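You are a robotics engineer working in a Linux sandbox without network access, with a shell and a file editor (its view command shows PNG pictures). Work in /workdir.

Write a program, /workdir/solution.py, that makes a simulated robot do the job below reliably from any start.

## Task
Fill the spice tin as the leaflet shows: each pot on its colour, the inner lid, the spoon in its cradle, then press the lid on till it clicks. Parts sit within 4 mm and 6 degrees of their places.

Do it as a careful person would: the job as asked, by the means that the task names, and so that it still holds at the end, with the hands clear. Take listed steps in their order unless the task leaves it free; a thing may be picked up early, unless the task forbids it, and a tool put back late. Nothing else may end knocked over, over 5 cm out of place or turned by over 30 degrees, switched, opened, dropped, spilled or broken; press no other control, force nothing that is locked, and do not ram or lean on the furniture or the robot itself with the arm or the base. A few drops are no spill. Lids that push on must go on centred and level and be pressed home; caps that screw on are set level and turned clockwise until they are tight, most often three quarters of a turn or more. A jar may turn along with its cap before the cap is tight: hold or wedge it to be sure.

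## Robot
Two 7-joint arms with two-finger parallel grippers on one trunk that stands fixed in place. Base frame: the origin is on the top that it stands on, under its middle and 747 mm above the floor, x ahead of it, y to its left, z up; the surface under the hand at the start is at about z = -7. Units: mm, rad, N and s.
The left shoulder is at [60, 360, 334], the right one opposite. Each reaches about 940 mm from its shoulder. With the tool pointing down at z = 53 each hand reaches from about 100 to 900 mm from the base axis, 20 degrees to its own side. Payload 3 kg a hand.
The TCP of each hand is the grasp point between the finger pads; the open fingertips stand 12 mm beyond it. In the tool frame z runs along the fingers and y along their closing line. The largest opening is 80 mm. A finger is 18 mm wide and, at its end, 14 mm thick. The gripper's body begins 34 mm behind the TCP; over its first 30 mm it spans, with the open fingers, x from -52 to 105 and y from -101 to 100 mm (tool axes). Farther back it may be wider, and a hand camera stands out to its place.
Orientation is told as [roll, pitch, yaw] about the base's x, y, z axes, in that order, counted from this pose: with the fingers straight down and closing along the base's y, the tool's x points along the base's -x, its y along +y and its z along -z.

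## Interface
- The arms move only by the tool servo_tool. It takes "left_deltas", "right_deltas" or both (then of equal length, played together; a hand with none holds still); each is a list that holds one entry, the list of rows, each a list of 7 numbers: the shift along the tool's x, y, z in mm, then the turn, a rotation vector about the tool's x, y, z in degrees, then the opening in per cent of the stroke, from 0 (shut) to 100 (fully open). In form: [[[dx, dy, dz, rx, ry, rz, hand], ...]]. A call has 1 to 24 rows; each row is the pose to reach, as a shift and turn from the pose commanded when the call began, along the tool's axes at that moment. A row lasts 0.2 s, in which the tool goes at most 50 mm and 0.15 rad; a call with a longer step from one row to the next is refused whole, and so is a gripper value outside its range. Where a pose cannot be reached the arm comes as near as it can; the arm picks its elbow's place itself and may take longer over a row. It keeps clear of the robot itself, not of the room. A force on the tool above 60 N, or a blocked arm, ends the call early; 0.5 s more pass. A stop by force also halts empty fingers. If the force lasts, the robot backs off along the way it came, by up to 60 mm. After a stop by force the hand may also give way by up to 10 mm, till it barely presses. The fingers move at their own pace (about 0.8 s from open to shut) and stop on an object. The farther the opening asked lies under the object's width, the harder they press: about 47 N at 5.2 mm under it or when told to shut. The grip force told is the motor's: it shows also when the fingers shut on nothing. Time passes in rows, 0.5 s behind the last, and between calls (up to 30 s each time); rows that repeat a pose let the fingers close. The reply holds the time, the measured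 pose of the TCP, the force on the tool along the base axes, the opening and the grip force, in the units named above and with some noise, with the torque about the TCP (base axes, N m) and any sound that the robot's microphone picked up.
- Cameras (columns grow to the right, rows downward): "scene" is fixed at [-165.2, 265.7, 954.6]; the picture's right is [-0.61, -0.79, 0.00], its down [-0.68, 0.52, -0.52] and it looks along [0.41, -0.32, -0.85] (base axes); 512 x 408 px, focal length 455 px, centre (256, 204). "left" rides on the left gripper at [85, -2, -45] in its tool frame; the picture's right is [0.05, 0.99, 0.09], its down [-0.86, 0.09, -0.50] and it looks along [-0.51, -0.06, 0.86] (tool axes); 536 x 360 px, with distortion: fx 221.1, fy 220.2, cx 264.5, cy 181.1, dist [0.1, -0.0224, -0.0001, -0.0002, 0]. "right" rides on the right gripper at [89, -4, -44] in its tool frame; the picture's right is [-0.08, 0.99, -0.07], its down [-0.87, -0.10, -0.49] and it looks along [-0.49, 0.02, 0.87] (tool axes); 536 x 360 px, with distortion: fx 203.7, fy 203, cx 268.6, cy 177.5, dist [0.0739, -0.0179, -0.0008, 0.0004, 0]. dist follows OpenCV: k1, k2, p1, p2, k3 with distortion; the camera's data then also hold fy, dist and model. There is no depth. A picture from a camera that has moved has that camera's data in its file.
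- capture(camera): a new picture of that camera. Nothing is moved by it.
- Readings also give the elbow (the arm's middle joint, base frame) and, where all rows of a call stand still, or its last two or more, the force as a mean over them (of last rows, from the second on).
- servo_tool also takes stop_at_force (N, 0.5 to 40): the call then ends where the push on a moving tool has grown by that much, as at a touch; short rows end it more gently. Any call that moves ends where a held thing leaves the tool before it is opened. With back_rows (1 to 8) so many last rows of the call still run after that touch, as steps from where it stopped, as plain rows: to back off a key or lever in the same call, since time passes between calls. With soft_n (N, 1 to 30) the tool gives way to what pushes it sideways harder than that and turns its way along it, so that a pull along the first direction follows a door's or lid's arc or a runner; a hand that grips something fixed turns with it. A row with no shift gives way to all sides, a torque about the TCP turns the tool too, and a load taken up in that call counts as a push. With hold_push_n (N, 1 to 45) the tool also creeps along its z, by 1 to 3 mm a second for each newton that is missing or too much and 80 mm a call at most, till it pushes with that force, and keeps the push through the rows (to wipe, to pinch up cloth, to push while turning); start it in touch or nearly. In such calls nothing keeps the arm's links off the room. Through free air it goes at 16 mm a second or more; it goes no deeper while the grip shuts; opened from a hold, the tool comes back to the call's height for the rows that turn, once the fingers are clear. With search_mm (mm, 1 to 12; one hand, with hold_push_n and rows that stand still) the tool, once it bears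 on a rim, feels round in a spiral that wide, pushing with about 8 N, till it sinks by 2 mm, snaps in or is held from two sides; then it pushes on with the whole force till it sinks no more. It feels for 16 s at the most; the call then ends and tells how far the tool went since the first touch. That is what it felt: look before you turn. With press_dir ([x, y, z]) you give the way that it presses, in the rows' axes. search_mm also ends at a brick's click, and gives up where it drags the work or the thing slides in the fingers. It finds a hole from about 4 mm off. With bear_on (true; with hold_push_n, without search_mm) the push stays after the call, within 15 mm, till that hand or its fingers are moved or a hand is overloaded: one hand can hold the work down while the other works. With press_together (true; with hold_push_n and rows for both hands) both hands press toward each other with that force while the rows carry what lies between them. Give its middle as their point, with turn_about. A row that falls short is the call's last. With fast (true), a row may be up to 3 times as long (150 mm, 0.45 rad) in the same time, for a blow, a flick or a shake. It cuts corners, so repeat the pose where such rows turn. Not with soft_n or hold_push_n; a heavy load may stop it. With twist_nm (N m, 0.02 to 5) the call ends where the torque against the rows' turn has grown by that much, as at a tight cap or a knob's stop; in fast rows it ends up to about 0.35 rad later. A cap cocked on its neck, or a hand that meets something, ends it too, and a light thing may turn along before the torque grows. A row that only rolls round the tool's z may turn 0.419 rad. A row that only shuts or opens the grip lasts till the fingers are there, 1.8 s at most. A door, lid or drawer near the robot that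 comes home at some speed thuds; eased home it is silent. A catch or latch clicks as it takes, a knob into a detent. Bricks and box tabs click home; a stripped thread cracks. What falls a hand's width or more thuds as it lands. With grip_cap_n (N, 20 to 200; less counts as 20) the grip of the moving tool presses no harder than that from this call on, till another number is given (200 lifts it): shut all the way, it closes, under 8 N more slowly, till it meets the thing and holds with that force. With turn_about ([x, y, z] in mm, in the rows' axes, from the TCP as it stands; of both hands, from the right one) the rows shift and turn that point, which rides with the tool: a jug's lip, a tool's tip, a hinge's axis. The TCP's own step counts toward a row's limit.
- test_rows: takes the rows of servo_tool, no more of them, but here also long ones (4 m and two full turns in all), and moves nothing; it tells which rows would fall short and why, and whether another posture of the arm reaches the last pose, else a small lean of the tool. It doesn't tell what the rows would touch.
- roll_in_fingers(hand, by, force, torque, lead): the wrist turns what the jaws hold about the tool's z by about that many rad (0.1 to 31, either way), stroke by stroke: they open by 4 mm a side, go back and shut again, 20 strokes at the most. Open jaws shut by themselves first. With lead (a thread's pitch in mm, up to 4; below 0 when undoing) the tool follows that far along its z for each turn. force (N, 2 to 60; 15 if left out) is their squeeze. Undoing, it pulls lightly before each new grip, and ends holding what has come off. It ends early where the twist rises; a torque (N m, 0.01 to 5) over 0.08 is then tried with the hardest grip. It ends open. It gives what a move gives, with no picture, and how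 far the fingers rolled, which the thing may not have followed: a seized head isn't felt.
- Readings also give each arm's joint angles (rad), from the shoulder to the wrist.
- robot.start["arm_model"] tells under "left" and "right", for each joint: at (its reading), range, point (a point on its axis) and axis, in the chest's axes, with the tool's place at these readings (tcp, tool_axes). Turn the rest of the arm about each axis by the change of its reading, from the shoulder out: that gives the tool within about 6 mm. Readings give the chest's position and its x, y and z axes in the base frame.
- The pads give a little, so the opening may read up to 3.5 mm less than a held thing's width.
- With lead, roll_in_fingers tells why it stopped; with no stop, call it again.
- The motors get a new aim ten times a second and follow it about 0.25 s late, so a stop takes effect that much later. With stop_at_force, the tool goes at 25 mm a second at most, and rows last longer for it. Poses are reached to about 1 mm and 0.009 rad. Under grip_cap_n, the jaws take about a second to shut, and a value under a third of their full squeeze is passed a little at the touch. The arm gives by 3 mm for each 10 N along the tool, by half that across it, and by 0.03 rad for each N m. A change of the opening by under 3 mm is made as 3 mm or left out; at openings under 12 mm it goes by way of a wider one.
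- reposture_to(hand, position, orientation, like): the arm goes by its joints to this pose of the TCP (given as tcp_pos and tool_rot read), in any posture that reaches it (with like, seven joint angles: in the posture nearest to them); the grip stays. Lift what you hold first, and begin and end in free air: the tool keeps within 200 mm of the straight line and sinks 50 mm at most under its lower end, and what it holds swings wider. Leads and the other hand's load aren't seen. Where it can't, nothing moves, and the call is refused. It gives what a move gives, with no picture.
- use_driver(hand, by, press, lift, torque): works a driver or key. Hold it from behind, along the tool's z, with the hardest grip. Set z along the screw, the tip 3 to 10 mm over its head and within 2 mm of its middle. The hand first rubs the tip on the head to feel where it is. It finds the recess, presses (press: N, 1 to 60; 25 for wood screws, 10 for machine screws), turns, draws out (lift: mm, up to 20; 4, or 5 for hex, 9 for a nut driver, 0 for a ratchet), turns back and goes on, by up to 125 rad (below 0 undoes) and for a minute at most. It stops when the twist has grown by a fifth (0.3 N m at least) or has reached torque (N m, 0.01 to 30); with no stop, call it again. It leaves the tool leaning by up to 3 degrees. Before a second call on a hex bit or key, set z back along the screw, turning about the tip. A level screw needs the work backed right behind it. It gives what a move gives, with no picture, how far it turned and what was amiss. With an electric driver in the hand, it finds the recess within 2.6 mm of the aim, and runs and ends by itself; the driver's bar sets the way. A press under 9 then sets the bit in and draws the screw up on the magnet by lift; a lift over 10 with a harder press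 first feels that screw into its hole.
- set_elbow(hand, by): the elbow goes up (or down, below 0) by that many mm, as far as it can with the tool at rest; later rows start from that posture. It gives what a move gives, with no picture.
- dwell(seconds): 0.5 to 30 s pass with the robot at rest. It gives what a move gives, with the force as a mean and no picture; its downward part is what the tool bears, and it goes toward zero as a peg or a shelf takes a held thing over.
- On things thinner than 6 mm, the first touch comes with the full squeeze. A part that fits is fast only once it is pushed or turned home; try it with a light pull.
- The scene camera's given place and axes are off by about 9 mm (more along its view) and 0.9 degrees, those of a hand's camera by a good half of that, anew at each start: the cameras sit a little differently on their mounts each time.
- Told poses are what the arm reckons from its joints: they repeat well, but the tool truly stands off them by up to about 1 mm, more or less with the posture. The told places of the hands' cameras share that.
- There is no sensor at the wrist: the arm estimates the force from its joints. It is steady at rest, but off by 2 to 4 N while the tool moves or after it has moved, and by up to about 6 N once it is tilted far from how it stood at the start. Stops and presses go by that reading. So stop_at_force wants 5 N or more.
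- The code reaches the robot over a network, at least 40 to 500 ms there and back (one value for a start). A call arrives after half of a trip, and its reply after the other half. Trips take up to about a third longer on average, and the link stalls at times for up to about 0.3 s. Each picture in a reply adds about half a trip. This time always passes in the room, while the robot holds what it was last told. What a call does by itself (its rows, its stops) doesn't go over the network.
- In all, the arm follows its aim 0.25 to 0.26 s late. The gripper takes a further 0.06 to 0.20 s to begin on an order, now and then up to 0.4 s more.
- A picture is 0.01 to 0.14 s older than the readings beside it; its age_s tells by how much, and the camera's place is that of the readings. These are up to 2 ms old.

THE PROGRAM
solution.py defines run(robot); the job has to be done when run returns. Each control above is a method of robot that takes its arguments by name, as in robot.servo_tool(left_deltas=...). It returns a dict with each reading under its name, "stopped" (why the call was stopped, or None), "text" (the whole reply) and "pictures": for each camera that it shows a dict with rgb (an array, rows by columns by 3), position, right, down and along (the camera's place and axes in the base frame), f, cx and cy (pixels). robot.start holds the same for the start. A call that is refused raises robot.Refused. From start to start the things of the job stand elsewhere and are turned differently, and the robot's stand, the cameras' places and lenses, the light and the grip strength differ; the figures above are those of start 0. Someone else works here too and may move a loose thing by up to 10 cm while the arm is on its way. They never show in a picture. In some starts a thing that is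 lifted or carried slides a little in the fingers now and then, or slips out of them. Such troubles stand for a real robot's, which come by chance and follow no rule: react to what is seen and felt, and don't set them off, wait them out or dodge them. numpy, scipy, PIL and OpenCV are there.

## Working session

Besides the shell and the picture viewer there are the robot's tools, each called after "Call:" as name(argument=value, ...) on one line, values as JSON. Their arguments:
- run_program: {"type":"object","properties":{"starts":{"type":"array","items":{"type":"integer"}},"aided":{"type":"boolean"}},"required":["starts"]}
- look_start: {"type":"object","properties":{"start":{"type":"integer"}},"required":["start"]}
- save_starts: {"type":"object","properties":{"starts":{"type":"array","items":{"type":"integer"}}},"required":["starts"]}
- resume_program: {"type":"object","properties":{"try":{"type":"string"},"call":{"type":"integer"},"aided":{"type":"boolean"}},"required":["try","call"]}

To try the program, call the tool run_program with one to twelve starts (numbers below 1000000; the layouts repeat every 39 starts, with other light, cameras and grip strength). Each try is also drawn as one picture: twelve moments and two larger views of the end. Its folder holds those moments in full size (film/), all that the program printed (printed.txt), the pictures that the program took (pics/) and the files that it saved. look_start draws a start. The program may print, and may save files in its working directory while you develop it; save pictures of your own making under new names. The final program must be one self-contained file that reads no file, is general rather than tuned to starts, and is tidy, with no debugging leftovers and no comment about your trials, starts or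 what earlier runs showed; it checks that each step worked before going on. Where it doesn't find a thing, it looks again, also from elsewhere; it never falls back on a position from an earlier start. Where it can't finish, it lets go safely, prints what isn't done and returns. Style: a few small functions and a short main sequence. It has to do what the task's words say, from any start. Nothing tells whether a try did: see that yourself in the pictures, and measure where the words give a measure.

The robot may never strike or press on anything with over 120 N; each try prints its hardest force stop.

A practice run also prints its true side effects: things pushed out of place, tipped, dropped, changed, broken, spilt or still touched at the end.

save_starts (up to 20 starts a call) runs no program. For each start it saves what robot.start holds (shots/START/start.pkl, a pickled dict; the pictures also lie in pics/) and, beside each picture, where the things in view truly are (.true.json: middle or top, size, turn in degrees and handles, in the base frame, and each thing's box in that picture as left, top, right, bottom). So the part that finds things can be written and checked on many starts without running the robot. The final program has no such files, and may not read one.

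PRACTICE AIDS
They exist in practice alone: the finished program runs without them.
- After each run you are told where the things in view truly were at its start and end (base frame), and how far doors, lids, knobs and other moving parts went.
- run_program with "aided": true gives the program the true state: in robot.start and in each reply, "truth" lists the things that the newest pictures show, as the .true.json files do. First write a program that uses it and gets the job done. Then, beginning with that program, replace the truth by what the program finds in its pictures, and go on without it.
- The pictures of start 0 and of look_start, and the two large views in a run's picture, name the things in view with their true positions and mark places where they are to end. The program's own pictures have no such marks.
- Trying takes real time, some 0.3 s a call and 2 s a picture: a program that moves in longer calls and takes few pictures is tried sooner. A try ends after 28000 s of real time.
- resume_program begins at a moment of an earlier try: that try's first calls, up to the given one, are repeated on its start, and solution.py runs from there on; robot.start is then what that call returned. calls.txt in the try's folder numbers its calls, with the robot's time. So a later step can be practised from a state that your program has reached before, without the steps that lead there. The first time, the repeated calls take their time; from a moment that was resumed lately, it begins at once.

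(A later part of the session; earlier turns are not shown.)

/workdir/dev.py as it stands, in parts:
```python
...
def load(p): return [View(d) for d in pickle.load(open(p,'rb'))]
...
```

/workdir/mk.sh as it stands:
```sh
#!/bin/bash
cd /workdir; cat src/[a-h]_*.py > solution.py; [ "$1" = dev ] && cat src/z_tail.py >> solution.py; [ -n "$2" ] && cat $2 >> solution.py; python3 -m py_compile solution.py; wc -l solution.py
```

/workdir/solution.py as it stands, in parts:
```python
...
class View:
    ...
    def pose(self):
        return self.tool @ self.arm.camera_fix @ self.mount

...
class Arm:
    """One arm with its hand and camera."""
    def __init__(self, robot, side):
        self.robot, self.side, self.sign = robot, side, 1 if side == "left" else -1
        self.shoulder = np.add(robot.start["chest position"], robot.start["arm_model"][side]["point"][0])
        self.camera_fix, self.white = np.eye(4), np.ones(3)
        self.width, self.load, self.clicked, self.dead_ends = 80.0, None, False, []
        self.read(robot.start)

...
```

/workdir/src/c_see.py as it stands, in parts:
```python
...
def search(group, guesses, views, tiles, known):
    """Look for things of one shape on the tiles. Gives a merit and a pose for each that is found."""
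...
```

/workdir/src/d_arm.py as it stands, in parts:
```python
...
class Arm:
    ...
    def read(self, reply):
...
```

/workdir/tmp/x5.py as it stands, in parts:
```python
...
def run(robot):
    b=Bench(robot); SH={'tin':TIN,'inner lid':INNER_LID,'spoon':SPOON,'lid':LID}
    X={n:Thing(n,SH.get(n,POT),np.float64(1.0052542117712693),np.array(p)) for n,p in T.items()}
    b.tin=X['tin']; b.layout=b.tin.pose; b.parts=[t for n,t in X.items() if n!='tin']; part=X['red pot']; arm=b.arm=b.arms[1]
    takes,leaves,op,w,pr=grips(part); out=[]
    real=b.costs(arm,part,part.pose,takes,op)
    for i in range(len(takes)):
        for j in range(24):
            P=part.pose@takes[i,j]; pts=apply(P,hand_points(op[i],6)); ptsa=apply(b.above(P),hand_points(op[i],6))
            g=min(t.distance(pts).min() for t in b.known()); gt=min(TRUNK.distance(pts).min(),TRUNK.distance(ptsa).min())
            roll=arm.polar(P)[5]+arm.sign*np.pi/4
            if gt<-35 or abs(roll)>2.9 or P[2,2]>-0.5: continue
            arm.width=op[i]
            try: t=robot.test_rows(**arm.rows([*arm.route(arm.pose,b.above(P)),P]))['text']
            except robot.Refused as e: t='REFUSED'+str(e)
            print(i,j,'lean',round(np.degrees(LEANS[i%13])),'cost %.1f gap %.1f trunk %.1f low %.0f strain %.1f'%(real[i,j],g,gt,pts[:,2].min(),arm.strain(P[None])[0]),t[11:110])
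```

```bash
cd /workdir && ./mk.sh >/dev/null; grep -n "PUT\|TROUBLE\|lower\|track held\|measure" runs/041_start1048/log.txt | cut -c1-170 | head -70
```

```text
12:  27.4   measure s1.012 sc0.79 tin c[350.2 340.6  43.7] yaw28.0 tilt0.0 ERR [ 0.2 -1.4  0.7] dyaw 120.0 ttilt 0 (0.3s)
26:  70.5   measure s1.017 sc0.69 tin c[350.4 341.6  42.5] yaw28.0 tilt0.0 ERR [ 0.4 -0.4 -0.5] dyaw 120.0 ttilt 0 (0.9s)
39:  70.5 PUT purple pot
53: 121.9   track held #17 ok sc0.58 mm-1.00 purple pot c[350.2 340.8 122.3] yaw-92.5 tilt0.3 ERR [ 0.2 -0.2 -0.7] ttilt 0 (0.0s)
57: 129.6   lower ok dz 0.4 (0.0s)
65: 133.6 PUT red pot
79: 152.4   track held #22 ok sc0.68 mm-1.00 red pot c[406.5 372.4 124.6] yaw-92.1 tilt1.0 ERR [-0.5  0.4 -0.4] ttilt 1 (0.0s)
83: 159.4   lower JAM dz 8.0 (0.0s)
86: 161.4   track held #23 ok sc0.67 mm-1.00 red pot c[406.5 371.4 126.3] yaw-91.9 tilt0.4 ERR [-0.5  0.4  0.3] ttilt 0 (0.0s)
90: 168.5   lower JAM dz 7.6 (0.0s)
93: 170.5   track held #24 ok sc0.67 mm-1.00 red pot c[406.2 371.7 122. ] yaw-92.1 tilt0.3 ERR [0.2 0.7 0. ] ttilt 1 (0.0s)
97: 177.3   lower JAM dz 8.7 (0.0s)
100: 179.3   track held #25 ok sc0.60 mm-1.00 red pot c[408.7 371.2 121.9] yaw-92.1 tilt0.4 ERR [-0.3  0.2 -0.1] ttilt 1 (0.0s)
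104: 186.1   lower JAM dz 8.2 (0.0s)
107: 188.1   track held #26 ok sc0.60 mm-1.00 red pot c[405.1 372.4 121.6] yaw-92.3 tilt0.3 ERR [0.1 0.4 0.6] ttilt 1 (0.0s)
111: 195.5   lower ok dz 1.4 (0.0s)
119: 199.6 PUT yellow pot
133: 222.8   track held #31 ok sc0.72 mm-1.00 yellow pot c[405.4 308.6 125.2] yaw-92.3 tilt0.3 ERR [0.4 0.6 0.2] ttilt 1 (0.0s)
137: 230.8   lower ok dz 1.4 (0.0s)
145: 235.0 PUT orange pot
159: 258.9   track held #36 ok sc0.63 mm-1.00 orange pot c[348.7 278.9 124.4] yaw-92.0 tilt0.6 ERR [-0.3 -1.1 -0.6] ttilt 1 (0.0s)
163: 266.6   lower ok dz 1.0 (0.1s)
171: 270.7 PUT green pot
185: 291.8   track held #41 ok sc0.64 mm-1.00 green pot c[353.6 406.5 125.2] yaw-92.9 tilt0.3 ERR [ 0.6 -0.5  0.2] ttilt 1 (0.0s)
188: 298.1   lower JAM dz 9.0 (0.0s)
191: 300.2   track held #42 ok sc0.66 mm-1.00 green pot c[354.3 405.9 125.7] yaw-93.6 tilt0.2 ERR [ 0.3 -0.1 -0.3] ttilt 1 (0.0s)
194: 306.2   lower JAM dz 10.5 (0.0s)
197: 308.3   track held #43 ok sc0.69 mm-1.00 green pot c[354.1 405.6 125.5] yaw-94.3 tilt0.5 ERR [ 0.1 -0.4 -0.5] ttilt 1 (0.0s)
200: 314.1   lower JAM dz 11.0 (0.0s)
203: 316.1   track held #44 ok sc0.71 mm-1.00 green pot c[355.6 405.4 125.4] yaw-94.8 tilt1.0 ERR [ 0.6 -0.6 -0.6] ttilt 1 (0.0s)
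206: 322.3   lower JAM dz 9.9 (0.0s)
209: 324.3   track held #45 ok sc0.65 mm-1.00 green pot c[351.7 405.3 124.8] yaw-95.5 tilt0.3 ERR [-0.3 -0.7 -0.2] ttilt 1 (0.0s)
212: 330.5   lower JAM dz 8.1 (0.1s)
215: 332.4   track held #46 ok sc0.68 mm-1.00 green pot c[353.9 407.2 125.8] yaw-95.7 tilt0.6 ERR [-0.1 -0.8 -0.2] ttilt 1 (0.0s)
218: 338.7   lower JAM dz 10.9 (0.1s)
220: 340.7 TROUBLE the green pot doesn't go in
245: 407.4   track held #54 ok sc0.60 mm-1.00 green pot c[354.6 401.7 122. ] yaw-93.0 tilt0.5 ERR [-0.4 -3.3 -1. ] ttilt 0 (0.0s)
249: 414.7   lower JAM dz 8.3 (0.1s)
252: 416.7   track held #55 ok sc0.59 mm-1.00 green pot c[352.2 400.9 123.1] yaw-93.4 tilt0.2 ERR [ 0.2 -3.1 -0.9] ttilt 1 (0.0s)
256: 423.6   lower JAM dz 8.1 (0.1s)
259: 425.6   track held #56 ok sc0.58 mm-1.00 green pot c[353.  402.2 123.4] yaw-94.0 tilt0.2 ERR [ 0.  -2.8 -0.6] ttilt 1 (0.0s)
262: 431.8   lower JAM dz 9.8 (0.1s)
265: 433.8   track held #57 ok sc0.66 mm-1.00 green pot c[356.7 403.1 123.2] yaw-94.5 tilt0.4 ERR [-0.3 -1.9 -0.8] ttilt 0 (0.0s)
269: 441.0   lower JAM dz 7.5 (0.1s)
272: 442.9   track held #58 ok sc0.63 mm-1.00 green pot c[352.4 403.1 121.9] yaw-94.8 tilt0.1 ERR [ 0.4 -1.9 -1.1] ttilt 1 (0.0s)
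276: 450.1   lower JAM dz 7.3 (0.1s)
279: 452.0   track held #59 ok sc0.63 mm-1.00 green pot c[355.  405.2 122.9] yaw-95.1 tilt0.5 ERR [ 0.  -1.8 -0.1] ttilt 1 (0.0s)
282: 458.2   lower JAM dz 9.5 (0.0s)
284: 460.2 TROUBLE the green pot doesn't go in
314: 541.1   track held #68 ok sc0.64 mm-1.00 green pot c[353.4 405.5 124.8] yaw-93.1 tilt0.5 ERR [ 0.4  0.5 -0.2] ttilt 0 (0.0s)
317: 547.1   lower JAM dz 9.2 (0.0s)
320: 549.1   track held #69 ok sc0.66 mm-1.00 green pot c[354.4 405.6 126.1] yaw-93.8 tilt0.8 ERR [ 0.4 -0.4  0.1] ttilt 0 (0.0s)
323: 555.3   lower JAM dz 9.1 (0.0s)
326: 557.3   track held #70 ok sc0.70 mm-1.00 green pot c[353.9 404.8 126.5] yaw-94.4 tilt0.5 ERR [-0.1 -0.2  0.5] ttilt 1 (0.0s)
329: 563.4   lower JAM dz 11.4 (0.1s)
332: 565.4   track held #71 ok sc0.68 mm-1.00 green pot c[357.1 406.  125.8] yaw-95.1 tilt0.1 ERR [ 0.1  0.  -0.2] ttilt 1 (0.0s)
335: 571.8   lower JAM dz 9.6 (0.0s)
338: 573.8   track held #72 ok sc0.66 mm-1.00 green pot c[352.9 405.4 125.6] yaw-95.4 tilt0.1 ERR [-0.1 -0.6 -0.4] ttilt 1 (0.0s)
342: 580.6   lower JAM dz 8.2 (0.0s)
345: 582.6   track held #73 ok sc0.66 mm-1.00 green pot c[355.7 407.6 125.6] yaw-95.8 tilt0.7 ERR [ 0.7 -0.4 -0.4] ttilt 1 (0.0s)
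348: 588.7   lower JAM dz 11.0 (0.0s)
350: 590.7 TROUBLE the green pot doesn't go in
374: 658.3      servo l [432.3 584.9 127.2] rot [  0. -10. -74.] F [ 3.5  0.2 -0.4] w 0.0 q [ 0.4  0.1 -0.9  2.6  0.5  0.6 -2.3] stopped in row 4 (left hand): the held th
375: 658.3 TROUBLE the left arm stopped: stopped in row 4 (left hand): the held thing left the tool; the commanded pose is now the measured one
397: 719.3   track held #88 ok sc0.64 mm-1.00 green pot c[356.7 403.4 122.2] yaw-92.4 tilt0.1 ERR [-0.3 -2.6 -0.8] ttilt 1 (0.0s)
401: 726.3   lower JAM dz 7.8 (0.1s)
404: 728.3   track held #89 ok sc0.58 mm-1.00 green pot c[353.9 401.9 123. ] yaw-92.4 tilt0.3 ERR [-0.1 -2.1 -0. ] ttilt 0 (0.0s)
407: 734.4   lower JAM dz 8.1 (0.1s)
410: 736.4   track held #90 ok sc0.57 mm-1.00 green pot c[354.3 401.2 123. ] yaw-92.8 tilt0.1 ERR [ 0.3 -2.8 -1. ] ttilt 1 (0.0s)
414: 743.4   lower JAM dz 8.9 (0.1s)
```

```bash
cd /workdir && n=$(grep -n "PUT green" runs/041_start1048/log.txt | head -1 | cut -d: -f1); sed -n "$n,$((n+42))p" runs/041_start1048/log.txt | cut -c1-190
```

```text
 270.7 PUT green pot
 270.7   seated? False [196.6   0. ] (0.0s)
 270.7   move left (0.2s)
 275.5      servo l [429.1 587.  149.9] rot [  0. -10. -69.] F [ 0.9 -1.   1.2] w 31.1 q [ 0.1  0.  -0.7  2.6  0.3  0.6 -2.1] 
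 275.5   track #39 ok sc0.66 mm0.12 green pot c[429.  589.3  31.7] yaw5.7 tilt0.0 ERR [-0.   2.3 -0.3] ttilt 0 (0.1s)
 278.0      servo l [428.8 589.8 148.3] rot [  0. -10. -69.] F [ 2.3 -1.2  1.4] w 31.1 q [ 0.1  0.  -0.7  2.6  0.3  0.6 -2.1] 
 281.1      servo l [426.6 594.1  88.4] rot [  0. -10. -69.] F [1.9 0.1 1.7] w 31.1 q [ 0.   0.2 -0.5  2.5  0.7  0.5 -2.3] 
 281.1   track #40 ok sc0.66 mm0.16 green pot c[428.6 589.3  31.7] yaw9.0 tilt0.0 ERR [-0.4  2.3 -0.3] ttilt 0 (0.1s)
 284.4      servo l [429.5 588.9  56.9] rot [ -0. -10. -66.] F [2.7 1.  2.7] w 31.1 q [-0.   0.3 -0.5  2.5  0.8  0.5 -2.4] 
 286.0      servo l [429.6 589.   57. ] rot [  0. -10. -66.] F [2.6 1.  2.6] w 15.1 q [-0.   0.3 -0.5  2.5  0.8  0.5 -2.4] 
 287.1      servo l [429.2 588.6  68.4] rot [ -0. -10. -66.] F [ 1.7 -0.1 -0.8] w 15.1 q [-0.   0.3 -0.5  2.5  0.8  0.5 -2.3] 
 288.9      servo l [428.9 588.8 149.9] rot [ -0. -10. -66.] F [ 1.5 -0.9 -1.5] w 15.1 q [ 0.1  0.  -0.6  2.6  0.3  0.6 -2. ] 
 291.8      servo l [353.3 404.8 149. ] rot [ -0. -10. -92.] F [ 2.9  0.9 -0.9] w 15.1 q [ 0.2 -0.4 -0.5  3.  -0.   0.5 -1.8] 
 291.8   track #41 ok sc0.57 mm0.25 tin c[351.3 341.2  42.5] yaw-92.7 tilt0.0 ERR [ 1.3  0.2 -0.5] dyaw -0.7 ttilt 0 (0.3s)
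 291.8   track held #41 ok sc0.64 mm-1.00 green pot c[353.6 406.5 125.2] yaw-92.9 tilt0.3 ERR [ 0.6 -0.5  0.2] ttilt 1 (0.0s)
 296.0      servo l [354.5 404.   76.7] rot [ -0. -10. -92.] F [1.7 0.1 1.8] w 15.1 q [ 0.6 -0.  -0.7  3.   0.6  0.3 -2.3] 
 298.1      servo l [353.9 405.   68.5] rot [ -0. -10. -92.] F [ 1.7 -1.4  2.6] w 15.1 q [ 0.6  0.  -0.6  2.9  0.8  0.3 -2.4] stopped in row 6 (left hand): TOUCH
 298.1   lower JAM dz 9.0 (0.0s)
 300.2      servo l [354.2 404.  149. ] rot [ -0. -11. -92.] F [ 1.5 -0.5 -1.1] w 15.1 q [ 0.2 -0.4 -0.5  3.  -0.   0.5 -1.8] 
 300.2   track #42 ok sc0.54 mm0.25 tin c[351.5 341.4  42.5] yaw-92.7 tilt0.0 ERR [ 1.5  0.4 -0.5] dyaw -0.7 ttilt 0 (0.3s)
 300.2   track held #42 ok sc0.66 mm-1.00 green pot c[354.3 405.9 125.7] yaw-93.6 tilt0.2 ERR [ 0.3 -0.1 -0.3] ttilt 1 (0.0s)
 304.3      servo l [354.6 404.4  76.6] rot [ -0. -10. -92.] F [ 0.9 -1.2  1.6] w 15.1 q [ 0.6 -0.  -0.7  3.   0.6  0.3 -2.3] 
 306.2      servo l [354.4 404.2  69.5] rot [ -0. -11. -92.] F [0.5 1.1 1.2] w 15.1 q [ 0.6  0.  -0.7  2.9  0.8  0.3 -2.4] stopped in row 5 (left hand): TOUCH
 306.2   lower JAM dz 10.5 (0.0s)
 308.3      servo l [353.9 404.1 149.3] rot [ -0. -11. -92.] F [ 2.8 -0.4 -1.6] w 15.3 q [ 0.2 -0.4 -0.5  3.  -0.   0.5 -1.8] 
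 308.3   track #43 ok sc0.59 mm0.25 tin c[351.6 340.8  42.5] yaw-92.7 tilt0.0 ERR [ 1.6 -0.2 -0.5] dyaw -0.7 ttilt 0 (0.3s)
 308.3   track held #43 ok sc0.69 mm-1.00 green pot c[354.1 405.6 125.5] yaw-94.3 tilt0.5 ERR [ 0.1 -0.4 -0.5] ttilt 1 (0.0s)
 312.4      servo l [357.4 403.5  77.2] rot [ -0. -10. -92.] F [ 2.4 -2.2  0.6] w 15.3 q [ 0.6 -0.  -0.7  3.   0.6  0.3 -2.3] 
 314.1      servo l [355.9 403.3  70.5] rot [ -1. -11. -92.] F [1.  0.7 1.3] w 15.3 q [ 0.7  0.  -0.7  2.9  0.8  0.3 -2.4] stopped in row 5 (left hand): TOUCH
 314.1   lower JAM dz 11.0 (0.0s)
 316.1      servo l [355.6 404.  149.1] rot [ -0. -11. -92.] F [ 0.6 -0.8 -1.9] w 15.3 q [ 0.2 -0.4 -0.6  3.  -0.   0.6 -1.8] 
 316.1   track #44 ok sc0.57 mm0.25 tin c[351.4 341.   42.5] yaw-92.6 tilt0.0 ERR [ 1.4 -0.  -0.5] dyaw -0.6 ttilt 0 (0.3s)
 316.1   track held #44 ok sc0.71 mm-1.00 green pot c[355.6 405.4 125.4] yaw-94.8 tilt1.0 ERR [ 0.6 -0.6 -0.6] ttilt 1 (0.0s)
 320.3      servo l [352.3 404.   76.9] rot [ -0. -10. -92.] F [ 1.2 -1.   1.6] w 15.3 q [ 0.7 -0.  -0.8  3.   0.6  0.3 -2.3] 
 322.3      servo l [352.7 403.5  69.3] rot [ -1. -10. -92.] F [ 1.1 -0.6  1. ] w 15.3 q [ 0.7  0.  -0.8  3.   0.7  0.3 -2.4] stopped in row 6 (left hand): TOUCH
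 322.3   lower JAM dz 9.9 (0.0s)
 324.3      servo l [351.9 403.9 148.7] rot [ -1. -10. -92.] F [ 1.  -1.2 -2.4] w 15.3 q [ 0.3 -0.4 -0.6  3.  -0.1  0.6 -1.8] 
 324.3   track #45 ok sc0.57 mm0.25 tin c[351.3 340.8  42.5] yaw-92.7 tilt0.0 ERR [ 1.3 -0.2 -0.5] dyaw -0.7 ttilt 0 (0.3s)
 324.3   track held #45 ok sc0.65 mm-1.00 green pot c[351.7 405.3 124.8] yaw-95.5 tilt0.3 ERR [-0.3 -0.7 -0.2] ttilt 1 (0.0s)
 328.5      servo l [355.  406.1  77.5] rot [ -0. -10. -92.] F [ 0.7 -0.5  1.4] w 15.3 q [ 0.7 -0.  -0.8  3.   0.6  0.3 -2.3] 
 330.5      servo l [353.7 405.8  67.8] rot [ -0. -11. -92.] F [ 2.1 -1.1  1.5] w 15.3 q [ 0.7  0.  -0.8  2.9  0.8  0.3 -2.5] stopped in row 5 (left hand): TOUCH
 330.5   lower JAM dz 8.1 (0.1s)
 332.4      servo l [353.8 405.8 149.5] rot [ -1. -10. -92.] F [ 0.4 -0.1 -1.7] w 15.3 q [ 0.3 -0.4 -0.6  3.  -0.1  0.6 -1.8] 
```

```bash
cd /workdir && L=runs/041_start1048/log.txt; sed -n '77,84p;86,90p;106,118p' $L | cut -c1-170; echo ...; n=$(grep -n "PUT blue" $L | head -1 | cut -d: -f1); sed -n "$((n-24)),$((n+26))p" $L | cut -c1-170; python3 - <<'EOF'
import pickle
s=pickle.load(open('/workdir/shots/0/start.pkl','rb')); print(s['arm_model']['left']['range'])
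EOF
```

```text
 152.4      servo l [407.  372.1 147.7] rot [ 0. -0. 28.] F [ 0.4 -0.3  0.8] w 15.3 q [ 0.  -0.2 -0.1  2.9 -0.   0.5  0.5] 
 152.4   track #22 ok sc0.68 mm0.25 tin c[350.  341.4  42.5] yaw-91.8 tilt0.0 ERR [-0.  -0.6 -0.5] dyaw 0.2 ttilt 0 (0.2s)
 152.4   track held #22 ok sc0.68 mm-1.00 red pot c[406.5 372.4 124.6] yaw-92.1 tilt1.0 ERR [-0.5  0.4 -0.4] ttilt 1 (0.0s)
 156.4      servo l [407.1 371.9  76.6] rot [-0.  0. 28.] F [ 1.2 -0.4  1.2] w 15.3 q [ 0.1  0.1 -0.1  2.9  0.1  0.2  0.4] 
 158.2      servo l [407.7 372.6  67.1] rot [-1.  1. 28.] F [2.  0.3 3. ] w 15.3 q [ 0.   0.1 -0.   2.9  0.1  0.2  0.3] 
 159.4      servo l [407.4 372.5  66.8] rot [-1.  1. 28.] F [1.8 0.3 3.5] w 15.3 q [ 0.1  0.1 -0.1  2.9  0.1  0.2  0.4] stopped in row 3 (left hand): TOUCH
 159.4   lower JAM dz 8.0 (0.0s)
 161.4      servo l [406.9 371.5 149.1] rot [-1.  0. 28.] F [ 1.6  0.3 -0.4] w 15.3 q [ 0.  -0.2 -0.1  2.9 -0.   0.5  0.5] 
 161.4   track held #23 ok sc0.67 mm-1.00 red pot c[406.5 371.4 126.3] yaw-91.9 tilt0.4 ERR [-0.5  0.4  0.3] ttilt 0 (0.0s)
 165.4      servo l [407.3 371.8  75.7] rot [-1.  1. 28.] F [0.9 0.6 1.7] w 15.3 q [ 0.1  0.1 -0.1  2.9  0.1  0.2  0.4] 
 167.2      servo l [407.8 372.6  66.8] rot [-1.  1. 28.] F [ 1.  -0.7  1.8] w 15.3 q [ 0.1  0.1 -0.1  2.9  0.1  0.2  0.3] 
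 168.5      servo l [407.7 373.   66.2] rot [-1.  1. 28.] F [0.8 0.2 1.9] w 15.3 q [ 0.1  0.1 -0.1  2.9  0.1  0.2  0.4] stopped in row 3 (left hand): TOUCH
 168.5   lower JAM dz 7.6 (0.0s)
 188.1   track #26 ok sc0.61 mm0.25 tin c[350.1 341.   42.5] yaw-91.9 tilt0.0 ERR [ 0.1 -1.  -0.5] dyaw 0.1 ttilt 0 (0.2s)
 188.1   track held #26 ok sc0.60 mm-1.00 red pot c[405.1 372.4 121.6] yaw-92.3 tilt0.3 ERR [0.1 0.4 0.6] ttilt 1 (0.0s)
 192.0      servo l [407.5 373.4  79.7] rot [-1.  1. 28.] F [2.3 0.2 1.5] w 15.1 q [ 0.1  0.1 -0.1  2.9  0.1  0.2  0.4] 
 193.6      servo l [408.  374.   71.3] rot [-1.  1. 28.] F [1.9 0.1 2.2] w 15.1 q [ 0.1  0.1 -0.1  2.9  0.1  0.2  0.4] 
 195.5      servo l [408.2 374.2  64.4] rot [-1.  1. 28.] F [1.4 0.5 2.2] w 15.1 q [ 0.1  0.1 -0.1  2.9  0.1  0.2  0.3] stopped in row 6 (left hand): TOUCH
 195.5   lower ok dz 1.4 (0.0s)
 196.9      servo l [407.8 374.   64.3] rot [-1.  1. 28.] F [0.7 0.9 0.8] w 24.1 q [ 0.   0.1 -0.1  2.9  0.2  0.2  0.3] 
 198.0      servo l [408.1 374.8  89.4] rot [-0.  1. 28.] F [ 1.5  1.1 -0.1] w 24.1 q [ 0.1  0.  -0.1  2.9  0.1  0.3  0.4] 
 199.6      servo l [408.  374.6 149. ] rot [-1.  1. 28.] F [ 1.5  1.  -0.7] w 24.1 q [ 0.  -0.2 -0.1  2.9 -0.   0.5  0.4] 
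 199.6   track #28 ok sc0.50 mm0.23 red pot c[407.4 373.1  35.7] yaw-93.4 tilt0.0 ERR [-0.6  1.1 -0.3] ttilt 0 (0.1s)
 199.6   seated? True [1.8 0. ] (0.0s)
 199.6   track #28 ok sc0.49 mm0.25 tin c[350.1 341.7  42.5] yaw-91.8 tilt0.0 ERR [ 0.1 -0.3 -0.5] dyaw 0.2 ttilt 0 (0.4s)
 199.6   seated? True [1. 0.] (0.0s)
...
1250.1   track held #147 ok sc0.63 mm-1.00 green pot c[356.1 404.1 124.7] yaw-94.7 tilt0.4 ERR [ 0.1 -0.9 -0.3] ttilt 1 (0.0s)
1254.3      servo l [355.5 401.1  77. ] rot [ -0. -10. -93.] F [ 1.  -0.4  1.3] w 15.3 q [ 1.  -0.1 -1.2  3.   0.5  0.3 -2.2] 
1256.2      servo l [355.4 403.8  68.8] rot [ -1. -11. -93.] F [-1.8  1.2  7.3] w 15.3 q [ 1.2  0.1 -1.3  2.9  0.9  0.4 -2.6] stopped in row 5 (left hand): TOUCH
1256.2   lower JAM dz 8.7 (0.0s)
1258.5      servo l [354.8 402.7 149.4] rot [ -0. -11. -93.] F [ 2.1 -0.9 -1.5] w 15.3 q [ 2.   0.6 -2.1  2.9  1.   0.9 -2.6] 
1258.5   track #148 ok sc0.55 mm0.25 tin c[352.4 342.6  42.5] yaw-92.8 tilt0.0 ERR [ 1.4  2.6 -0.5] dyaw 0.2 ttilt 0 (0.3s)
1258.5   track held #148 ok sc0.71 mm-1.00 green pot c[355.2 403.8 125.6] yaw-95.2 tilt0.7 ERR [0.2 1.8 0.6] ttilt 1 (0.0s)
1262.6      servo l [357.5 405.9  77. ] rot [ -1. -10. -93.] F [ 1.9 -1.   1.1] w 15.3 q [ 1.5  0.1 -1.6  2.9  0.9  0.4 -2.5] 
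1264.4      servo l [357.3 405.8  70.4] rot [ -0. -10. -93.] F [1.5 0.1 1.4] w 15.3 q [ 1.3  0.2 -1.3  2.9  1.   0.4 -2.6] stopped in row 6 (left hand): TOUCH
1264.4   lower JAM dz 10.9 (0.0s)
1266.4      servo l [357.2 405.4 149. ] rot [ -0. -10. -93.] F [ 2.   1.4 -1.5] w 15.3 q [ 2.   0.6 -2.   2.9  1.   0.9 -2.6] 
1266.4   track #149 ok sc0.53 mm0.25 tin c[352.3 342.7  42.5] yaw-92.9 tilt0.0 ERR [ 1.3  2.7 -0.5] dyaw 0.1 ttilt 0 (0.3s)
1266.4   track held #149 ok sc0.69 mm-1.00 green pot c[357.5 406.9 124.9] yaw-95.7 tilt0.2 ERR [-0.5  1.9 -0.1] ttilt 1 (0.0s)
1270.7      servo l [353.6 406.1  77. ] rot [ -0. -10. -93.] F [1.8 0.2 1.5] w 15.3 q [ 1.6  0.2 -1.6  2.9  1.   0.4 -2.6] 
1272.5      servo l [353.6 406.1  67.8] rot [ -0. -11. -93.] F [2.4 0.9 0.8] w 15.3 q [ 1.3  0.2 -1.3  2.9  1.1  0.4 -2.7] 
1274.3      servo l [353.2 405.5  61. ] rot [ -0. -10. -93.] F [0.9 0.2 2.9] w 15.3 q [ 1.2  0.2 -1.2  2.9  1.2  0.4 -2.7] stopped in row 6 (left hand): TOUCH
1274.3   lower ok dz 1.2 (0.1s)
1275.8      servo l [353.2 405.5  61. ] rot [ -0. -10. -93.] F [0.9 0.4 2.4] w 24.4 q [ 1.2  0.2 -1.2  2.9  1.2  0.4 -2.7] 
1276.9      servo l [354.  409.2  85.7] rot [ -0. -10. -93.] F [ 2.5 -0.3 -1.1] w 24.4 q [ 1.7  0.3 -1.7  2.9  1.   0.5 -2.6] 
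1278.5      servo l [353.9 409.8 149. ] rot [ -0. -10. -93.] F [ 1.2 -0.1 -2.1] w 24.4 q [ 2.   0.6 -2.1  2.9  1.   0.9 -2.6] 
1278.5   track #151 ok sc0.49 mm0.21 green pot c[354.9 406.3  35.7] yaw-95.9 tilt0.0 ERR [ 0.9  2.3 -0.3] ttilt 0 (0.1s)
1278.5   seated? True [1.1 0. ] (0.0s)
1278.5   track #151 ok sc0.49 mm0.25 tin c[352.3 342.8  42.5] yaw-92.5 tilt0.0 ERR [ 1.3  2.8 -0.5] dyaw 0.5 ttilt 0 (0.7s)
1278.5   seated? True [1. 0.] (0.0s)
1278.5 PUT blue pot
1278.5   seated? False [469.4   0. ] (0.0s)
1278.5   move left (0.1s)
1281.3      servo l [353.5 410.5 319.7] rot [ -0. -10. -93.] F [1.3 0.9 0.7] w 30.2 q [ 2.1  1.  -2.5  2.7  0.7  1.5 -2.5] 
1286.5      repos l [448.1 642.8 319.7] rot [0. 0. 3.] F [ 2.2  0.3 -0.4] w 30.2 q [-0.6 -0.2 -0.   2.3 -0.   1.  -0.6] 
1288.5      servo l [542.7 711.6 149.4] rot [ 0. 20.  4.] F [0.6 1.8 1.3] w 30.2 q [-0.6  0.5 -0.   1.8 -0.2  1.2 -0.4] 
1288.5   track #152 ok sc0.76 mm0.13 blue pot c[542.6 714.1  19.7] yaw3.8 tilt0.0 ERR [-0.4  2.1 -0.3] ttilt 0 (0.1s)
1290.9      servo l [542.8 713.8 148.9] rot [ 0. 20.  4.] F [0.9 1.3 1.4] w 30.2 q [-0.6  0.5 -0.   1.8 -0.2  1.2 -0.4] 
1294.5      servo l [553.1 715.   75.7] rot [-0. 20.  4.] F [1.8 0.7 2.3] w 30.2 q [-0.6  0.7 -0.   1.7 -0.2  1.1 -0.4] 
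1294.5   track #153 ok sc0.74 mm0.16 blue pot c[542.5 714.   19.7] yaw2.4 tilt0.0 ERR [-0.5  2.  -0.3] ttilt 0 (0.1s)
1297.8      servo l [542.8 713.8  45.4] rot [ 0. 20.  2.] F [1.1 1.4 1.7] w 30.2 q [-0.6  0.7 -0.   1.7 -0.2  1.  -0.4] 
1299.5      servo l [542.9 713.8  45.5] rot [ 0. 20.  2.] F [1.3 1.6 1.7] w 15.4 q [-0.6  0.7 -0.   1.7 -0.2  1.  -0.4] 
1300.5      servo l [542.5 713.7  57.6] rot [ 0. 20.  2.] F [ 0.9  0.7 -2.3] w 15.4 q [-0.6  0.7 -0.   1.8 -0.2  1.  -0.4] 
1302.3      servo l [542.6 713.7 148.7] rot [ 0. 20.  2.] F [ 0.4  0.4 -0.3] w 15.4 q [-0.6  0.5 -0.   1.8 -0.2  1.1 -0.4] 
1307.7      servo l [295.1 312.8 149.7] rot [ 0. 21. 13.] F [ 2.9  1.2 -0.7] w 15.4 q [-0.1 -0.4  0.3  3.   0.3  0.9  0.1] 
1307.7   track #154 ok sc0.62 mm0.25 tin c[351.7 340.9  42.5] yaw-92.3 tilt0.0 ERR [ 0.7  0.9 -0.5] dyaw 0.7 ttilt 0 (0.3s)
1307.7   track held #154 ok sc0.75 mm-1.00 blue pot c[294.8 313.2 125.2] yaw-93.4 tilt0.8 ERR [0.8 0.2 0.2] ttilt 1 (0.0s)
1311.8      servo l [295.6 310.4  77.4] rot [-0. 20. 12.] F [0.6 1.9 0.8] w 15.4 q [-0.2 -0.1  0.3  3.   0.3  0.6  0.1] 
1313.5      servo l [294.6 311.3  68.3] rot [-0. 20. 12.] F [1.6 1.1 0.6] w 15.4 q [-0.2 -0.   0.3  3.   0.3  0.5  0.1] 
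1314.6      servo l [295.  311.2  67.7] rot [-0. 20. 12.] F [0.5 1.8 1.5] w 15.4 q [-0.2 -0.   0.3  3.   0.3  0.5  0.1] stopped in row 2 (left hand): TOUCH
1314.6   lower JAM dz 7.4 (0.1s)
1316.6      servo l [294.  310.4 149.6] rot [-1. 20. 12.] F [ 1.2  0.1 -2. ] w 15.4 q [-0.1 -0.4  0.3  3.   0.3  0.9  0.1] 
1316.6   track #155 ok sc0.61 mm0.25 tin c[351.5 340.8  42.5] yaw-92.4 tilt0.0 ERR [ 0.5  0.8 -0.5] dyaw 0.6 ttilt 0 (0.3s)
1316.6   track held #155 ok sc0.76 mm-1.00 blue pot c[293.4 310.4 124.7] yaw-94.2 tilt0.1 ERR [ 0.4  0.4 -0.3] ttilt 0 (0.0s)
1320.7      servo l [295.4 310.8  77.4] rot [-0. 20. 12.] F [0.2 1.1 2. ] w 15.4 q [-0.1 -0.1  0.3  3.   0.3  0.6  0.1] 
1322.6      servo l [294.4 311.4  68.7] rot [-0. 20. 12.] F [2.2 1.  2.3] w 15.4 q [-0.1 -0.   0.3  3.   0.3  0.5  0.1] 
1323.8      servo l [295.2 311.5  67.7] rot [-1. 20. 12.] F [ 0.9  0.1 -0.2] w 15.4 q [-0.1 -0.   0.3  3.   0.3  0.5  0.1] stopped in row 3 (left hand): TOUCH
[[-2.86234, 2.86234], [-1.72788, 1.72788], [-2.86234, 2.86234], [0.10472, 3.03687], [-2.86234, 2.86234], [-0.57596, 3.12414], [-3.64774, 2.07694]]
```

```bash
cd /workdir && cat > tmp/jam.py <<'EOF'
import glob,re,sys,numpy as np,collections
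rows=[]
for f in sorted(sum((glob.glob('runs/%s_*/log.txt'%a) for a in sys.argv[1:]),[])):
    L=open(f).read().split('\n'); seq=''; name=None; q=None
    for l in L:
        m=re.search(r'track held #\d+ \w+ sc\S+ mm\S+ (.*?) c\[',l)
        if m: name=m[1]
        m=re.search(r'servo (\w) .* q \[([^]]*)\]',l)
        if m: q=np.array(m[2].split(),float); side=m[1]
        m=re.search(r'lower (\w+) dz (\S+)',l)
        if m and name and 'pot' in name: rows.append((f[5:-8],name,m[1]=='JAM',float(m[2]),q[3],q[5],side))
R=np.array([(r[2],r[3],r[4],r[5]) for r in rows])
print(len(R),R[:,0].mean())
for lo,hi in ((0,1.6),(1.6,2),(2,2.4),(2.4,2.65),(2.65,2.75),(2.75,2.85),(2.85,2.95),(2.95,3.2)):
    s=(R[:,2]>=lo)&(R[:,2]<hi); print('q4',lo,hi,s.sum(),R[s,0].sum())
for lo,hi in ((-1,0.25),(.25,.35),(.35,.45),(.45,.65),(.65,1),(1,4)):
    s=(R[:,3]>=lo)&(R[:,3]<hi); print('q6',lo,hi,s.sum(),R[s,0].sum())
D=collections.defaultdict(list)
for r in rows:
    if r[2]: D[r[0],r[1][:3]].append(r)
for k,v in D.items(): print(k,v[0][6],v[0][4:6],[r[3] for r in v][:12])
EOF
python3 tmp/jam.py 027 028 029 030 031 032 036 041 | sed 's/np.float64//g'; grep -rl "search_mm" --include=*.py . 2>/dev/null | head
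```

```text
475 0.13263157894736843
q4 0 1.6 0 0.0
q4 1.6 2 3 0.0
q4 2 2.4 102 6.0
q4 2.4 2.65 122 1.0
q4 2.65 2.75 39 0.0
q4 2.75 2.85 62 2.0
q4 2.85 2.95 93 33.0
q4 2.95 3.2 54 21.0
q6 -1 0.25 126 18.0
q6 0.25 0.35 123 32.0
q6 0.35 0.45 83 6.0
q6 0.45 0.65 87 4.0
q6 0.65 1 42 0.0
q6 1 4 14 3.0
('027_start32', 'blu') r ((2.9), (0.4)) [6.0]
('027_start38', 'yel') r ((2.8), (0.2)) [5.5]
('028_start8', 'bla') r ((2.6), (0.3)) [6.1]
('029_start13', 'ora') r ((2.8), (0.3)) [6.4]
('029_start53', 'red') r ((2.0), (1.2)) [6.6, 6.0, 7.0]
('036_start1025', 'blu') l ((2.3), (0.4)) [6.2, 7.0, 8.2]
('041_start1048', 'red') l ((2.9), (0.2)) [8.0, 7.6, 8.7, 8.2]
('041_start1048', 'gre') l ((2.9), (0.3)) [9.0, 10.5, 11.0, 9.9, 8.1, 10.9, 8.3, 8.1, 9.8, 7.5, 7.3, 9.5]
('041_start1048', 'blu') l ((3.0), (0.5)) [7.4, 7.1, 8.0, 7.9]
```

```bash
cd /workdir && grep -n " 159.4 \| 298.1 \| 314.1 \| 414.7 \| 338.7 \| 1314.6 " runs/041_start1048/calls.txt; cat > tmp/x7.py <<'EOF'


def run(robot):
    np.set_printoptions(precision=1, suppress=True)
    arm = Arm(robot, "left")
    arm.width = 0
    def truth():
        r = robot.capture(camera="left")
        print([(t['name'][:5], t['centre'], t['tilt']) for t in r['truth'] if t['name'][:3] in ('gre', 'ste', 'red')])
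    print(arm.pose[:3, 3]); truth()
    r = arm.read(robot.servo_tool(**arm.rows([arm.pose] * 3), hold_push_n=8, search_mm=5, press_dir=(-arm.pose[2, :3]).tolist()))
    print(r['clock'], arm.pose[:3, 3], r['left_force'], r['stopped'], [l for l in r['text'].split('\n') if not l.startswith(('left_', 'right_', 'chest', 'left joints', 'right joints'))])
    truth()
EOF
cat src/[a-d]_*.py tmp/x7.py > solution.py; sed -i 's/robot.start\["arm_model"\]\[side\]\["point"\]\[0\]/(60, 360, 0)/' solution.py
```

```text
103:103 159.4 s servo_tool
204:204 298.1 s servo_tool
214:214 314.1 s servo_tool
229:229 338.7 s servo_tool
270:270 414.7 s servo_tool
789:789 1314.6 s servo_tool
```

Call:
resume_program(try="041_start1048", call=214, aided=true)

```text
start 1048: the program crashed; ended at 314 s after 1 calls; force stops 0; side effects: spice cardamom is still touched; picture: runs/042_start1048/film.png
truly, at the start (base frame, mm): yellow spice pot middle [361.0, 738.0, 20.0], turned -2.0 degrees; red spice pot middle [395.0, 508.0, 32.0], turned -58.0 degrees; green spice pot middle [429.0, 587.0, 32.0], turned -162.0 degrees; black spice pot middle [237.0, 670.0, 32.0], turned 25.0 degrees; blue spice pot middle [543.0, 712.0, 20.0], turned -119.0 degrees; orange spice pot middle [342.0, 633.0, 32.0], turned 173.0 degrees; purple spice pot middle [244.0, 548.0, 32.0], turned -96.0 degrees; flat inner lid middle [439.0, 123.0, 15.0], turned -130.0 degrees; brass spice spoon middle [260.0, 143.0, 16.0], turned -92.0 degrees; spice tin lid middle [249.0, -120.0, 24.0], turned -37.0 degrees; leaflet middle [668.0, 259.0, 126.0], turned -92.0 degrees; white prep board middle [376.0, 264.0, 3.0], turned -92.0 degrees; steel spice tin middle [350.0, 342.0, 43.0], turned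 -92.0 degrees
truly, at the end (base frame, mm): yellow spice pot middle [404.0, 306.0, 36.0], turned -3.0 degrees; red spice pot middle [408.0, 372.0, 36.0], turned -51.0 degrees; green spice pot middle [357.0, 403.0, 46.0], turned 172.0 degrees; black spice pot middle [237.0, 670.0, 32.0], turned 25.0 degrees; blue spice pot middle [543.0, 712.0, 20.0], turned -119.0 degrees; orange spice pot middle [347.0, 276.0, 36.0], turned 149.0 degrees; purple spice pot middle [350.0, 341.0, 36.0], turned -122.0 degrees; flat inner lid middle [439.0, 123.0, 15.0], turned -130.0 degrees; brass spice spoon middle [260.0, 143.0, 16.0], turned -92.0 degrees; spice tin lid middle [249.0, -120.0, 24.0], turned -37.0 degrees; steel spice tin middle [350.0, 341.0, 43.0], turned -92.0 degrees; white prep board middle [376.0, 264.0, 3.0], turned -92.0 degrees; leaflet middle [668.0, 259.0, 126.0], turned -92.0 degrees; green t-shirt middle [417.0, -403.0, -4.0], its own corners (two of the hem, then the upper outer ends) [[259.0, -602.0, -5.0], [560.0, -613.0, -4.0], [651.0, -310.0, -4.0], [190.0, -294.0, -4.0]], the middle of its top edge [423.0, -223.0, -5.0], 100% lying open
[356.1 403.3  70.4]
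Traceback (most recent call last):
  File "solution.py", line 740, in run
    print(arm.pose[:3, 3]); truth()
                            ~~~~~^^
  File "solution.py", line 739, in truth
    print([(t['name'][:5], t['centre'], t['tilt']) for t in r['truth'] if t['name'][:3] in ('gre', 'ste', 'red')])
                                        ~^^^^^^^^
KeyError: 'tilt'
```

```bash
cd /workdir && sed -i "s/t\['tilt'\]/t.get('tilt')/" tmp/x7.py && cat src/[a-d]_*.py tmp/x7.py > solution.py; sed -i 's/robot.start\["arm_model"\]\[side\]\["point"\]\[0\]/(60, 360, 0)/' solution.py
```

```text
(no output)
```

Call:
resume_program(try="041_start1048", call=214, aided=true)

```text
start 1048: the program ran to its end; ended at 319 s after 3 calls; force stops 0; side effects: spice cardamom is still touched; picture: runs/043_start1048/film.png
truly, at the start (base frame, mm): yellow spice pot middle [361.0, 738.0, 20.0], turned -2.0 degrees; red spice pot middle [395.0, 508.0, 32.0], turned -58.0 degrees; green spice pot middle [429.0, 587.0, 32.0], turned -162.0 degrees; black spice pot middle [237.0, 670.0, 32.0], turned 25.0 degrees; blue spice pot middle [543.0, 712.0, 20.0], turned -119.0 degrees; orange spice pot middle [342.0, 633.0, 32.0], turned 173.0 degrees; purple spice pot middle [244.0, 548.0, 32.0], turned -96.0 degrees; flat inner lid middle [439.0, 123.0, 15.0], turned -130.0 degrees; brass spice spoon middle [260.0, 143.0, 16.0], turned -92.0 degrees; spice tin lid middle [249.0, -120.0, 24.0], turned -37.0 degrees; leaflet middle [668.0, 259.0, 126.0], turned -92.0 degrees; white prep board middle [376.0, 264.0, 3.0], turned -92.0 degrees; steel spice tin middle [350.0, 342.0, 43.0], turned -92.0 degrees
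truly, at the end (base frame, mm): yellow spice pot middle [404.0, 306.0, 36.0], turned -3.0 degrees; green spice pot middle [353.0, 405.0, 36.0], turned 171.0 degrees; black spice pot middle [237.0, 670.0, 32.0], turned 25.0 degrees; blue spice pot middle [543.0, 712.0, 20.0], turned -119.0 degrees; orange spice pot middle [348.0, 276.0, 36.0], turned 149.0 degrees; purple spice pot middle [350.0, 341.0, 36.0], turned -122.0 degrees; flat inner lid middle [439.0, 123.0, 15.0], turned -130.0 degrees; brass spice spoon middle [260.0, 143.0, 16.0], turned -92.0 degrees; spice tin lid middle [249.0, -120.0, 24.0], turned -37.0 degrees; steel spice tin middle [350.0, 341.0, 43.0], turned -92.0 degrees; white prep board middle [376.0, 264.0, 3.0], turned -92.0 degrees; leaflet middle [668.0, 259.0, 126.0], turned -92.0 degrees; green t-shirt middle [417.0, -403.0, -4.0], its own corners (two of the hem, then the upper outer ends) [[259.0, -602.0, -5.0], [560.0, -613.0, -4.0], [651.0, -310.0, -4.0], [190.0, -294.0, -4.0]], the middle of its top edge [423.0, -223.0, -5.0], 100% lying open
[356.1 403.3  70.4]
[('red s', [408.0, 372.0, 36.0], 0), ('green', [357.0, 403.0, 46.0], 1), ('steel', [350.0, 341.0, 43.0], 0), ('green', [417.0, -403.0, -4.0], None)]
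318.9 [351.5 406.1  60.4] [2.0, 0.0, 1.6] stopped in row 3 (left hand): it sank and bears again, or is held from two sides; the commanded pose is now the measured one ['clock: 318.9', 'the left tool went since the first touch: [-4.3, 2.6, -10.0]', 'stopped in row 3 (left hand): it sank and bears again, or is held from two sides; the commanded pose is now the measured one']
[('red s', [408.0, 372.0, 36.0], 0), ('green', [353.0, 405.0, 36.0], 0), ('steel', [350.0, 341.0, 43.0], 0), ('green', [417.0, -403.0, -4.0], None)]
```

```bash
cd /workdir && sed "s/'pot' in name/'pot' not in name/" tmp/jam.py > tmp/jam2.py && cat >> tmp/jam2.py <<'EOF'
for n in ('inner lid','spoon','lid'): print(n, np.sort([r[3] for r in rows if r[1]==n]).round(1).tolist())
EOF
python3 tmp/jam2.py 027 028 029 030 031 032 036 041 | sed 's/np.float64//g' | grep -v "^q"; grep -n "inner\|lower\|spoon" runs/041_start1048/log.txt | tail -32 | cut -c1-170
```

```text
202 0.034653465346534656
('027_start14', 'lid') r ((2.5), (0.8)) [6.3, 5.9]
('027_start38', 'spo') l ((2.5), (0.4)) [7.4, 8.9]
('028_start10', 'lid') l ((2.6), (0.5)) [6.8]
('030_start143', 'spo') l ((2.6), (0.3)) [5.3]
('030_start143', 'lid') r ((2.6), (0.8)) [6.5]
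inner lid [-1.0, -0.9, -0.8, -0.5, -0.4, -0.4, -0.3, -0.3, -0.3, -0.3, -0.2, -0.2, -0.2, -0.1, -0.1, 0.0, 0.0, 0.0, 0.0, 0.1, 0.1, 0.1, 0.1, 0.1, 0.1, 0.1, 0.1, 0.2, 0.2, 0.2, 0.3, 0.3, 0.4, 0.4, 0.4, 0.5, 0.5, 0.5, 0.5, 0.5, 0.6, 0.6, 0.6, 0.6, 0.6, 0.7, 0.7, 0.7, 0.7, 0.7, 0.8, 0.8, 0.8, 0.8, 0.8, 0.9, 1.2]
spoon [-2.0, -1.3, -0.9, -0.7, -0.0, -0.0, 0.1, 0.4, 0.4, 0.5, 0.8, 0.8, 0.9, 0.9, 1.0, 1.3, 1.4, 1.5, 1.5, 1.5, 1.6, 1.6, 1.6, 1.6, 1.6, 1.7, 1.8, 1.8, 1.9, 1.9, 1.9, 2.0, 2.2, 2.2, 2.2, 2.2, 2.3, 2.3, 2.4, 2.5, 2.5, 2.6, 2.6, 2.6, 2.6, 2.7, 2.7, 2.8, 2.8, 2.8, 2.8, 3.0, 3.0, 3.1, 3.1, 3.1, 3.2, 3.2, 3.2, 3.3, 3.3, 3.4, 3.4, 3.5, 3.5, 3.6, 3.8, 3.8, 3.9, 3.9, 4.2, 4.3, 4.7, 4.8, 5.3, 5.7, 6.7, 7.1, 7.4, 8.0, 8.3, 8.9]
lid [-1.2, -0.5, -0.3, -0.2, -0.2, -0.1, 0.0, -0.0, -0.0, 0.0, 0.2, 0.2, 0.3, 0.3, 0.4, 0.4, 0.4, 0.4, 0.4, 0.4, 0.5, 0.5, 0.5, 0.5, 0.5, 0.6, 0.6, 0.6, 0.6, 0.6, 0.6, 0.7, 0.7, 0.8, 0.8, 0.8, 0.8, 0.9, 1.0, 1.0, 1.0, 1.0, 1.0, 1.1, 1.1, 1.1, 1.1, 1.2, 1.2, 1.2, 1.3, 1.3, 1.3, 1.5, 1.5, 2.0, 2.7, 3.4, 5.1, 5.9, 6.3, 6.5, 6.8]
643:1174.3   lower JAM dz 10.7 (0.1s)
674:1247.9   lower JAM dz 8.5 (0.1s)
680:1256.2   lower JAM dz 8.7 (0.0s)
686:1264.4   lower JAM dz 10.9 (0.0s)
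693:1274.3   lower ok dz 1.2 (0.1s)
721:1314.6   lower JAM dz 7.4 (0.1s)
728:1323.8   lower JAM dz 7.1 (0.1s)
735:1333.0   lower JAM dz 8.0 (0.1s)
742:1342.0   lower JAM dz 7.9 (0.1s)
749:1352.1   lower ok dz 0.8 (0.1s)
775:1386.7   lower ok dz 0.3 (0.1s)
821:1402.0 PUT inner lid
827:1409.1   track #170 ok sc0.68 mm0.16 inner lid c[439.8 124.   14.2] yaw-130.3 tilt0.0 ERR [ 0.8  1.  -0.8] dyaw -0.3 ttilt 0 (0.1s)
830:1416.1   track #171 ok sc0.67 mm0.27 inner lid c[439.5 124.   14.2] yaw-130.3 tilt0.0 ERR [ 0.5  1.  -0.8] dyaw -0.3 ttilt 0 (0.2s)
836:1427.4   track held #172 ok sc0.76 mm-1.00 inner lid c[351.4 340.5 140.8] yaw-91.8 tilt0.5 ERR [ 0.4  0.5 -0.2] dyaw 0.2 ttilt 0 (0.1s)
840:1434.1   lower ok dz 0.3 (0.1s)
844:1438.0   track #174 ok sc0.67 mm0.16 inner lid c[352.7 341.2  75.2] yaw-92.7 tilt0.0 ERR [0.7 1.2 0.2] dyaw 0.3 ttilt 0 (0.2s)
848:1438.0 PUT spoon
852:1444.1   track #175 ok sc0.46 mm0.20 spoon c[261.1 142.9  16. ] yaw-91.1 tilt0.0 ERR [ 1.1 -0.1  0. ] dyaw 0.9 ttilt 0 (0.1s)
855:1451.1   track #176 ok sc0.50 mm0.18 spoon c[259.9 143.7  16. ] yaw-91.4 tilt0.0 ERR [-0.1  0.7  0. ] dyaw 0.6 ttilt 0 (0.1s)
870:1480.2   SEEK #180 True spoon c[287.8 162.    8.9] yaw-91.6 tilt0.0 ERR [ 1.8 -1.  -0.1] dyaw 0.4 ttilt 0 (27.5s)
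875:1510.6   track #181 ok sc0.52 mm0.20 spoon c[286.9 163.4   8.9] yaw-91.6 tilt0.0 ERR [ 0.9  0.4 -0.1] dyaw 0.4 ttilt 0 (0.1s)
878:1517.8   track #182 ok sc0.61 mm0.15 spoon c[286.2 163.9   8.9] yaw-91.1 tilt0.0 ERR [ 0.2  0.9 -0.1] dyaw 0.9 ttilt 0 (0.1s)
885:1529.2   track #183 ok sc0.63 mm0.06 inner lid c[351.9 338.9  75.2] yaw-92.8 tilt1.1 ERR [-0.1 -1.1  0.2] dyaw 0.2 ttilt 0 (0.1s)
886:1529.2   track held #183 ok sc0.60 mm-1.00 spoon c[306.5 339.9 135.8] yaw-92.0 tilt0.5 ERR [-0.5 -1.1 -1.2] dyaw 1.0 ttilt 0 (0.0s)
890:1536.2   lower ok dz 1.9 (0.1s)
895:1540.9   track #185 ok sc0.64 mm0.22 spoon c[303.7 340.9  76.1] yaw-93.1 tilt0.0 ERR [-0.3 -1.1  0.1] dyaw 0.9 ttilt 0 (0.1s)
902:1550.8   track #188 ok sc0.71 mm0.17 inner lid c[352.7 339.6  75.2] yaw-92.7 tilt0.0 ERR [ 0.7 -0.4  0.2] dyaw 0.3 ttilt 0 (0.2s)
904:1550.8 ok inner lid
907:1550.8   track #188 ok sc0.63 mm0.27 spoon c[304.7 341.3  76.1] yaw-93.6 tilt0.0 ERR [ 0.7 -0.7  0.1] dyaw 0.4 ttilt 0 (0.2s)
909:1550.8 ok spoon
956:1630.2   lower ok dz 1.2 (0.1s)
```

```bash
cd /workdir && sed -n '272,302p' runs/040_start1036/calls.txt | tr '\n' ';'; echo; grep -B6 -A8 "REFUSED repos" runs/0{27,28,29,30,32,36,41}_*/log.txt | cut -c1-220 | head -70; grep -c "REFUSED repos" runs/0{27,28,29,30,32,36,41}_*/log.txt | grep -v ":0"
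```

```text
272 405.9 s servo_tool;273 406.2 s capture;274 409.6 s servo_tool;275 411.3 s servo_tool;276 412.4 s servo_tool;277 412.6 s test_rows;278 414.6 s servo_tool;279 414.8 s test_rows;280 417.9 s servo_tool;281 418.1 s capture;282 420.7 s servo_tool;283 422.4 s servo_tool;284 424.6 s servo_tool;285 426.1 s servo_tool;286 427.3 s servo_tool;287 427.5 s capture;288 427.8 s test_rows;289 428.9 s servo_tool;290 429.1 s capture;291 430.8 s test_rows;292 432.3 s servo_tool;293 435.6 s reposture_to;294 437.0 s servo_tool;295 437.2 s capture;296 440.7 s reposture_to;297 440.9 s test_rows;298 443.6 s servo_tool;299 443.8 s capture;300 444.2 s test_rows;301 447.4 s servo_tool;302 447.6 s capture;
```

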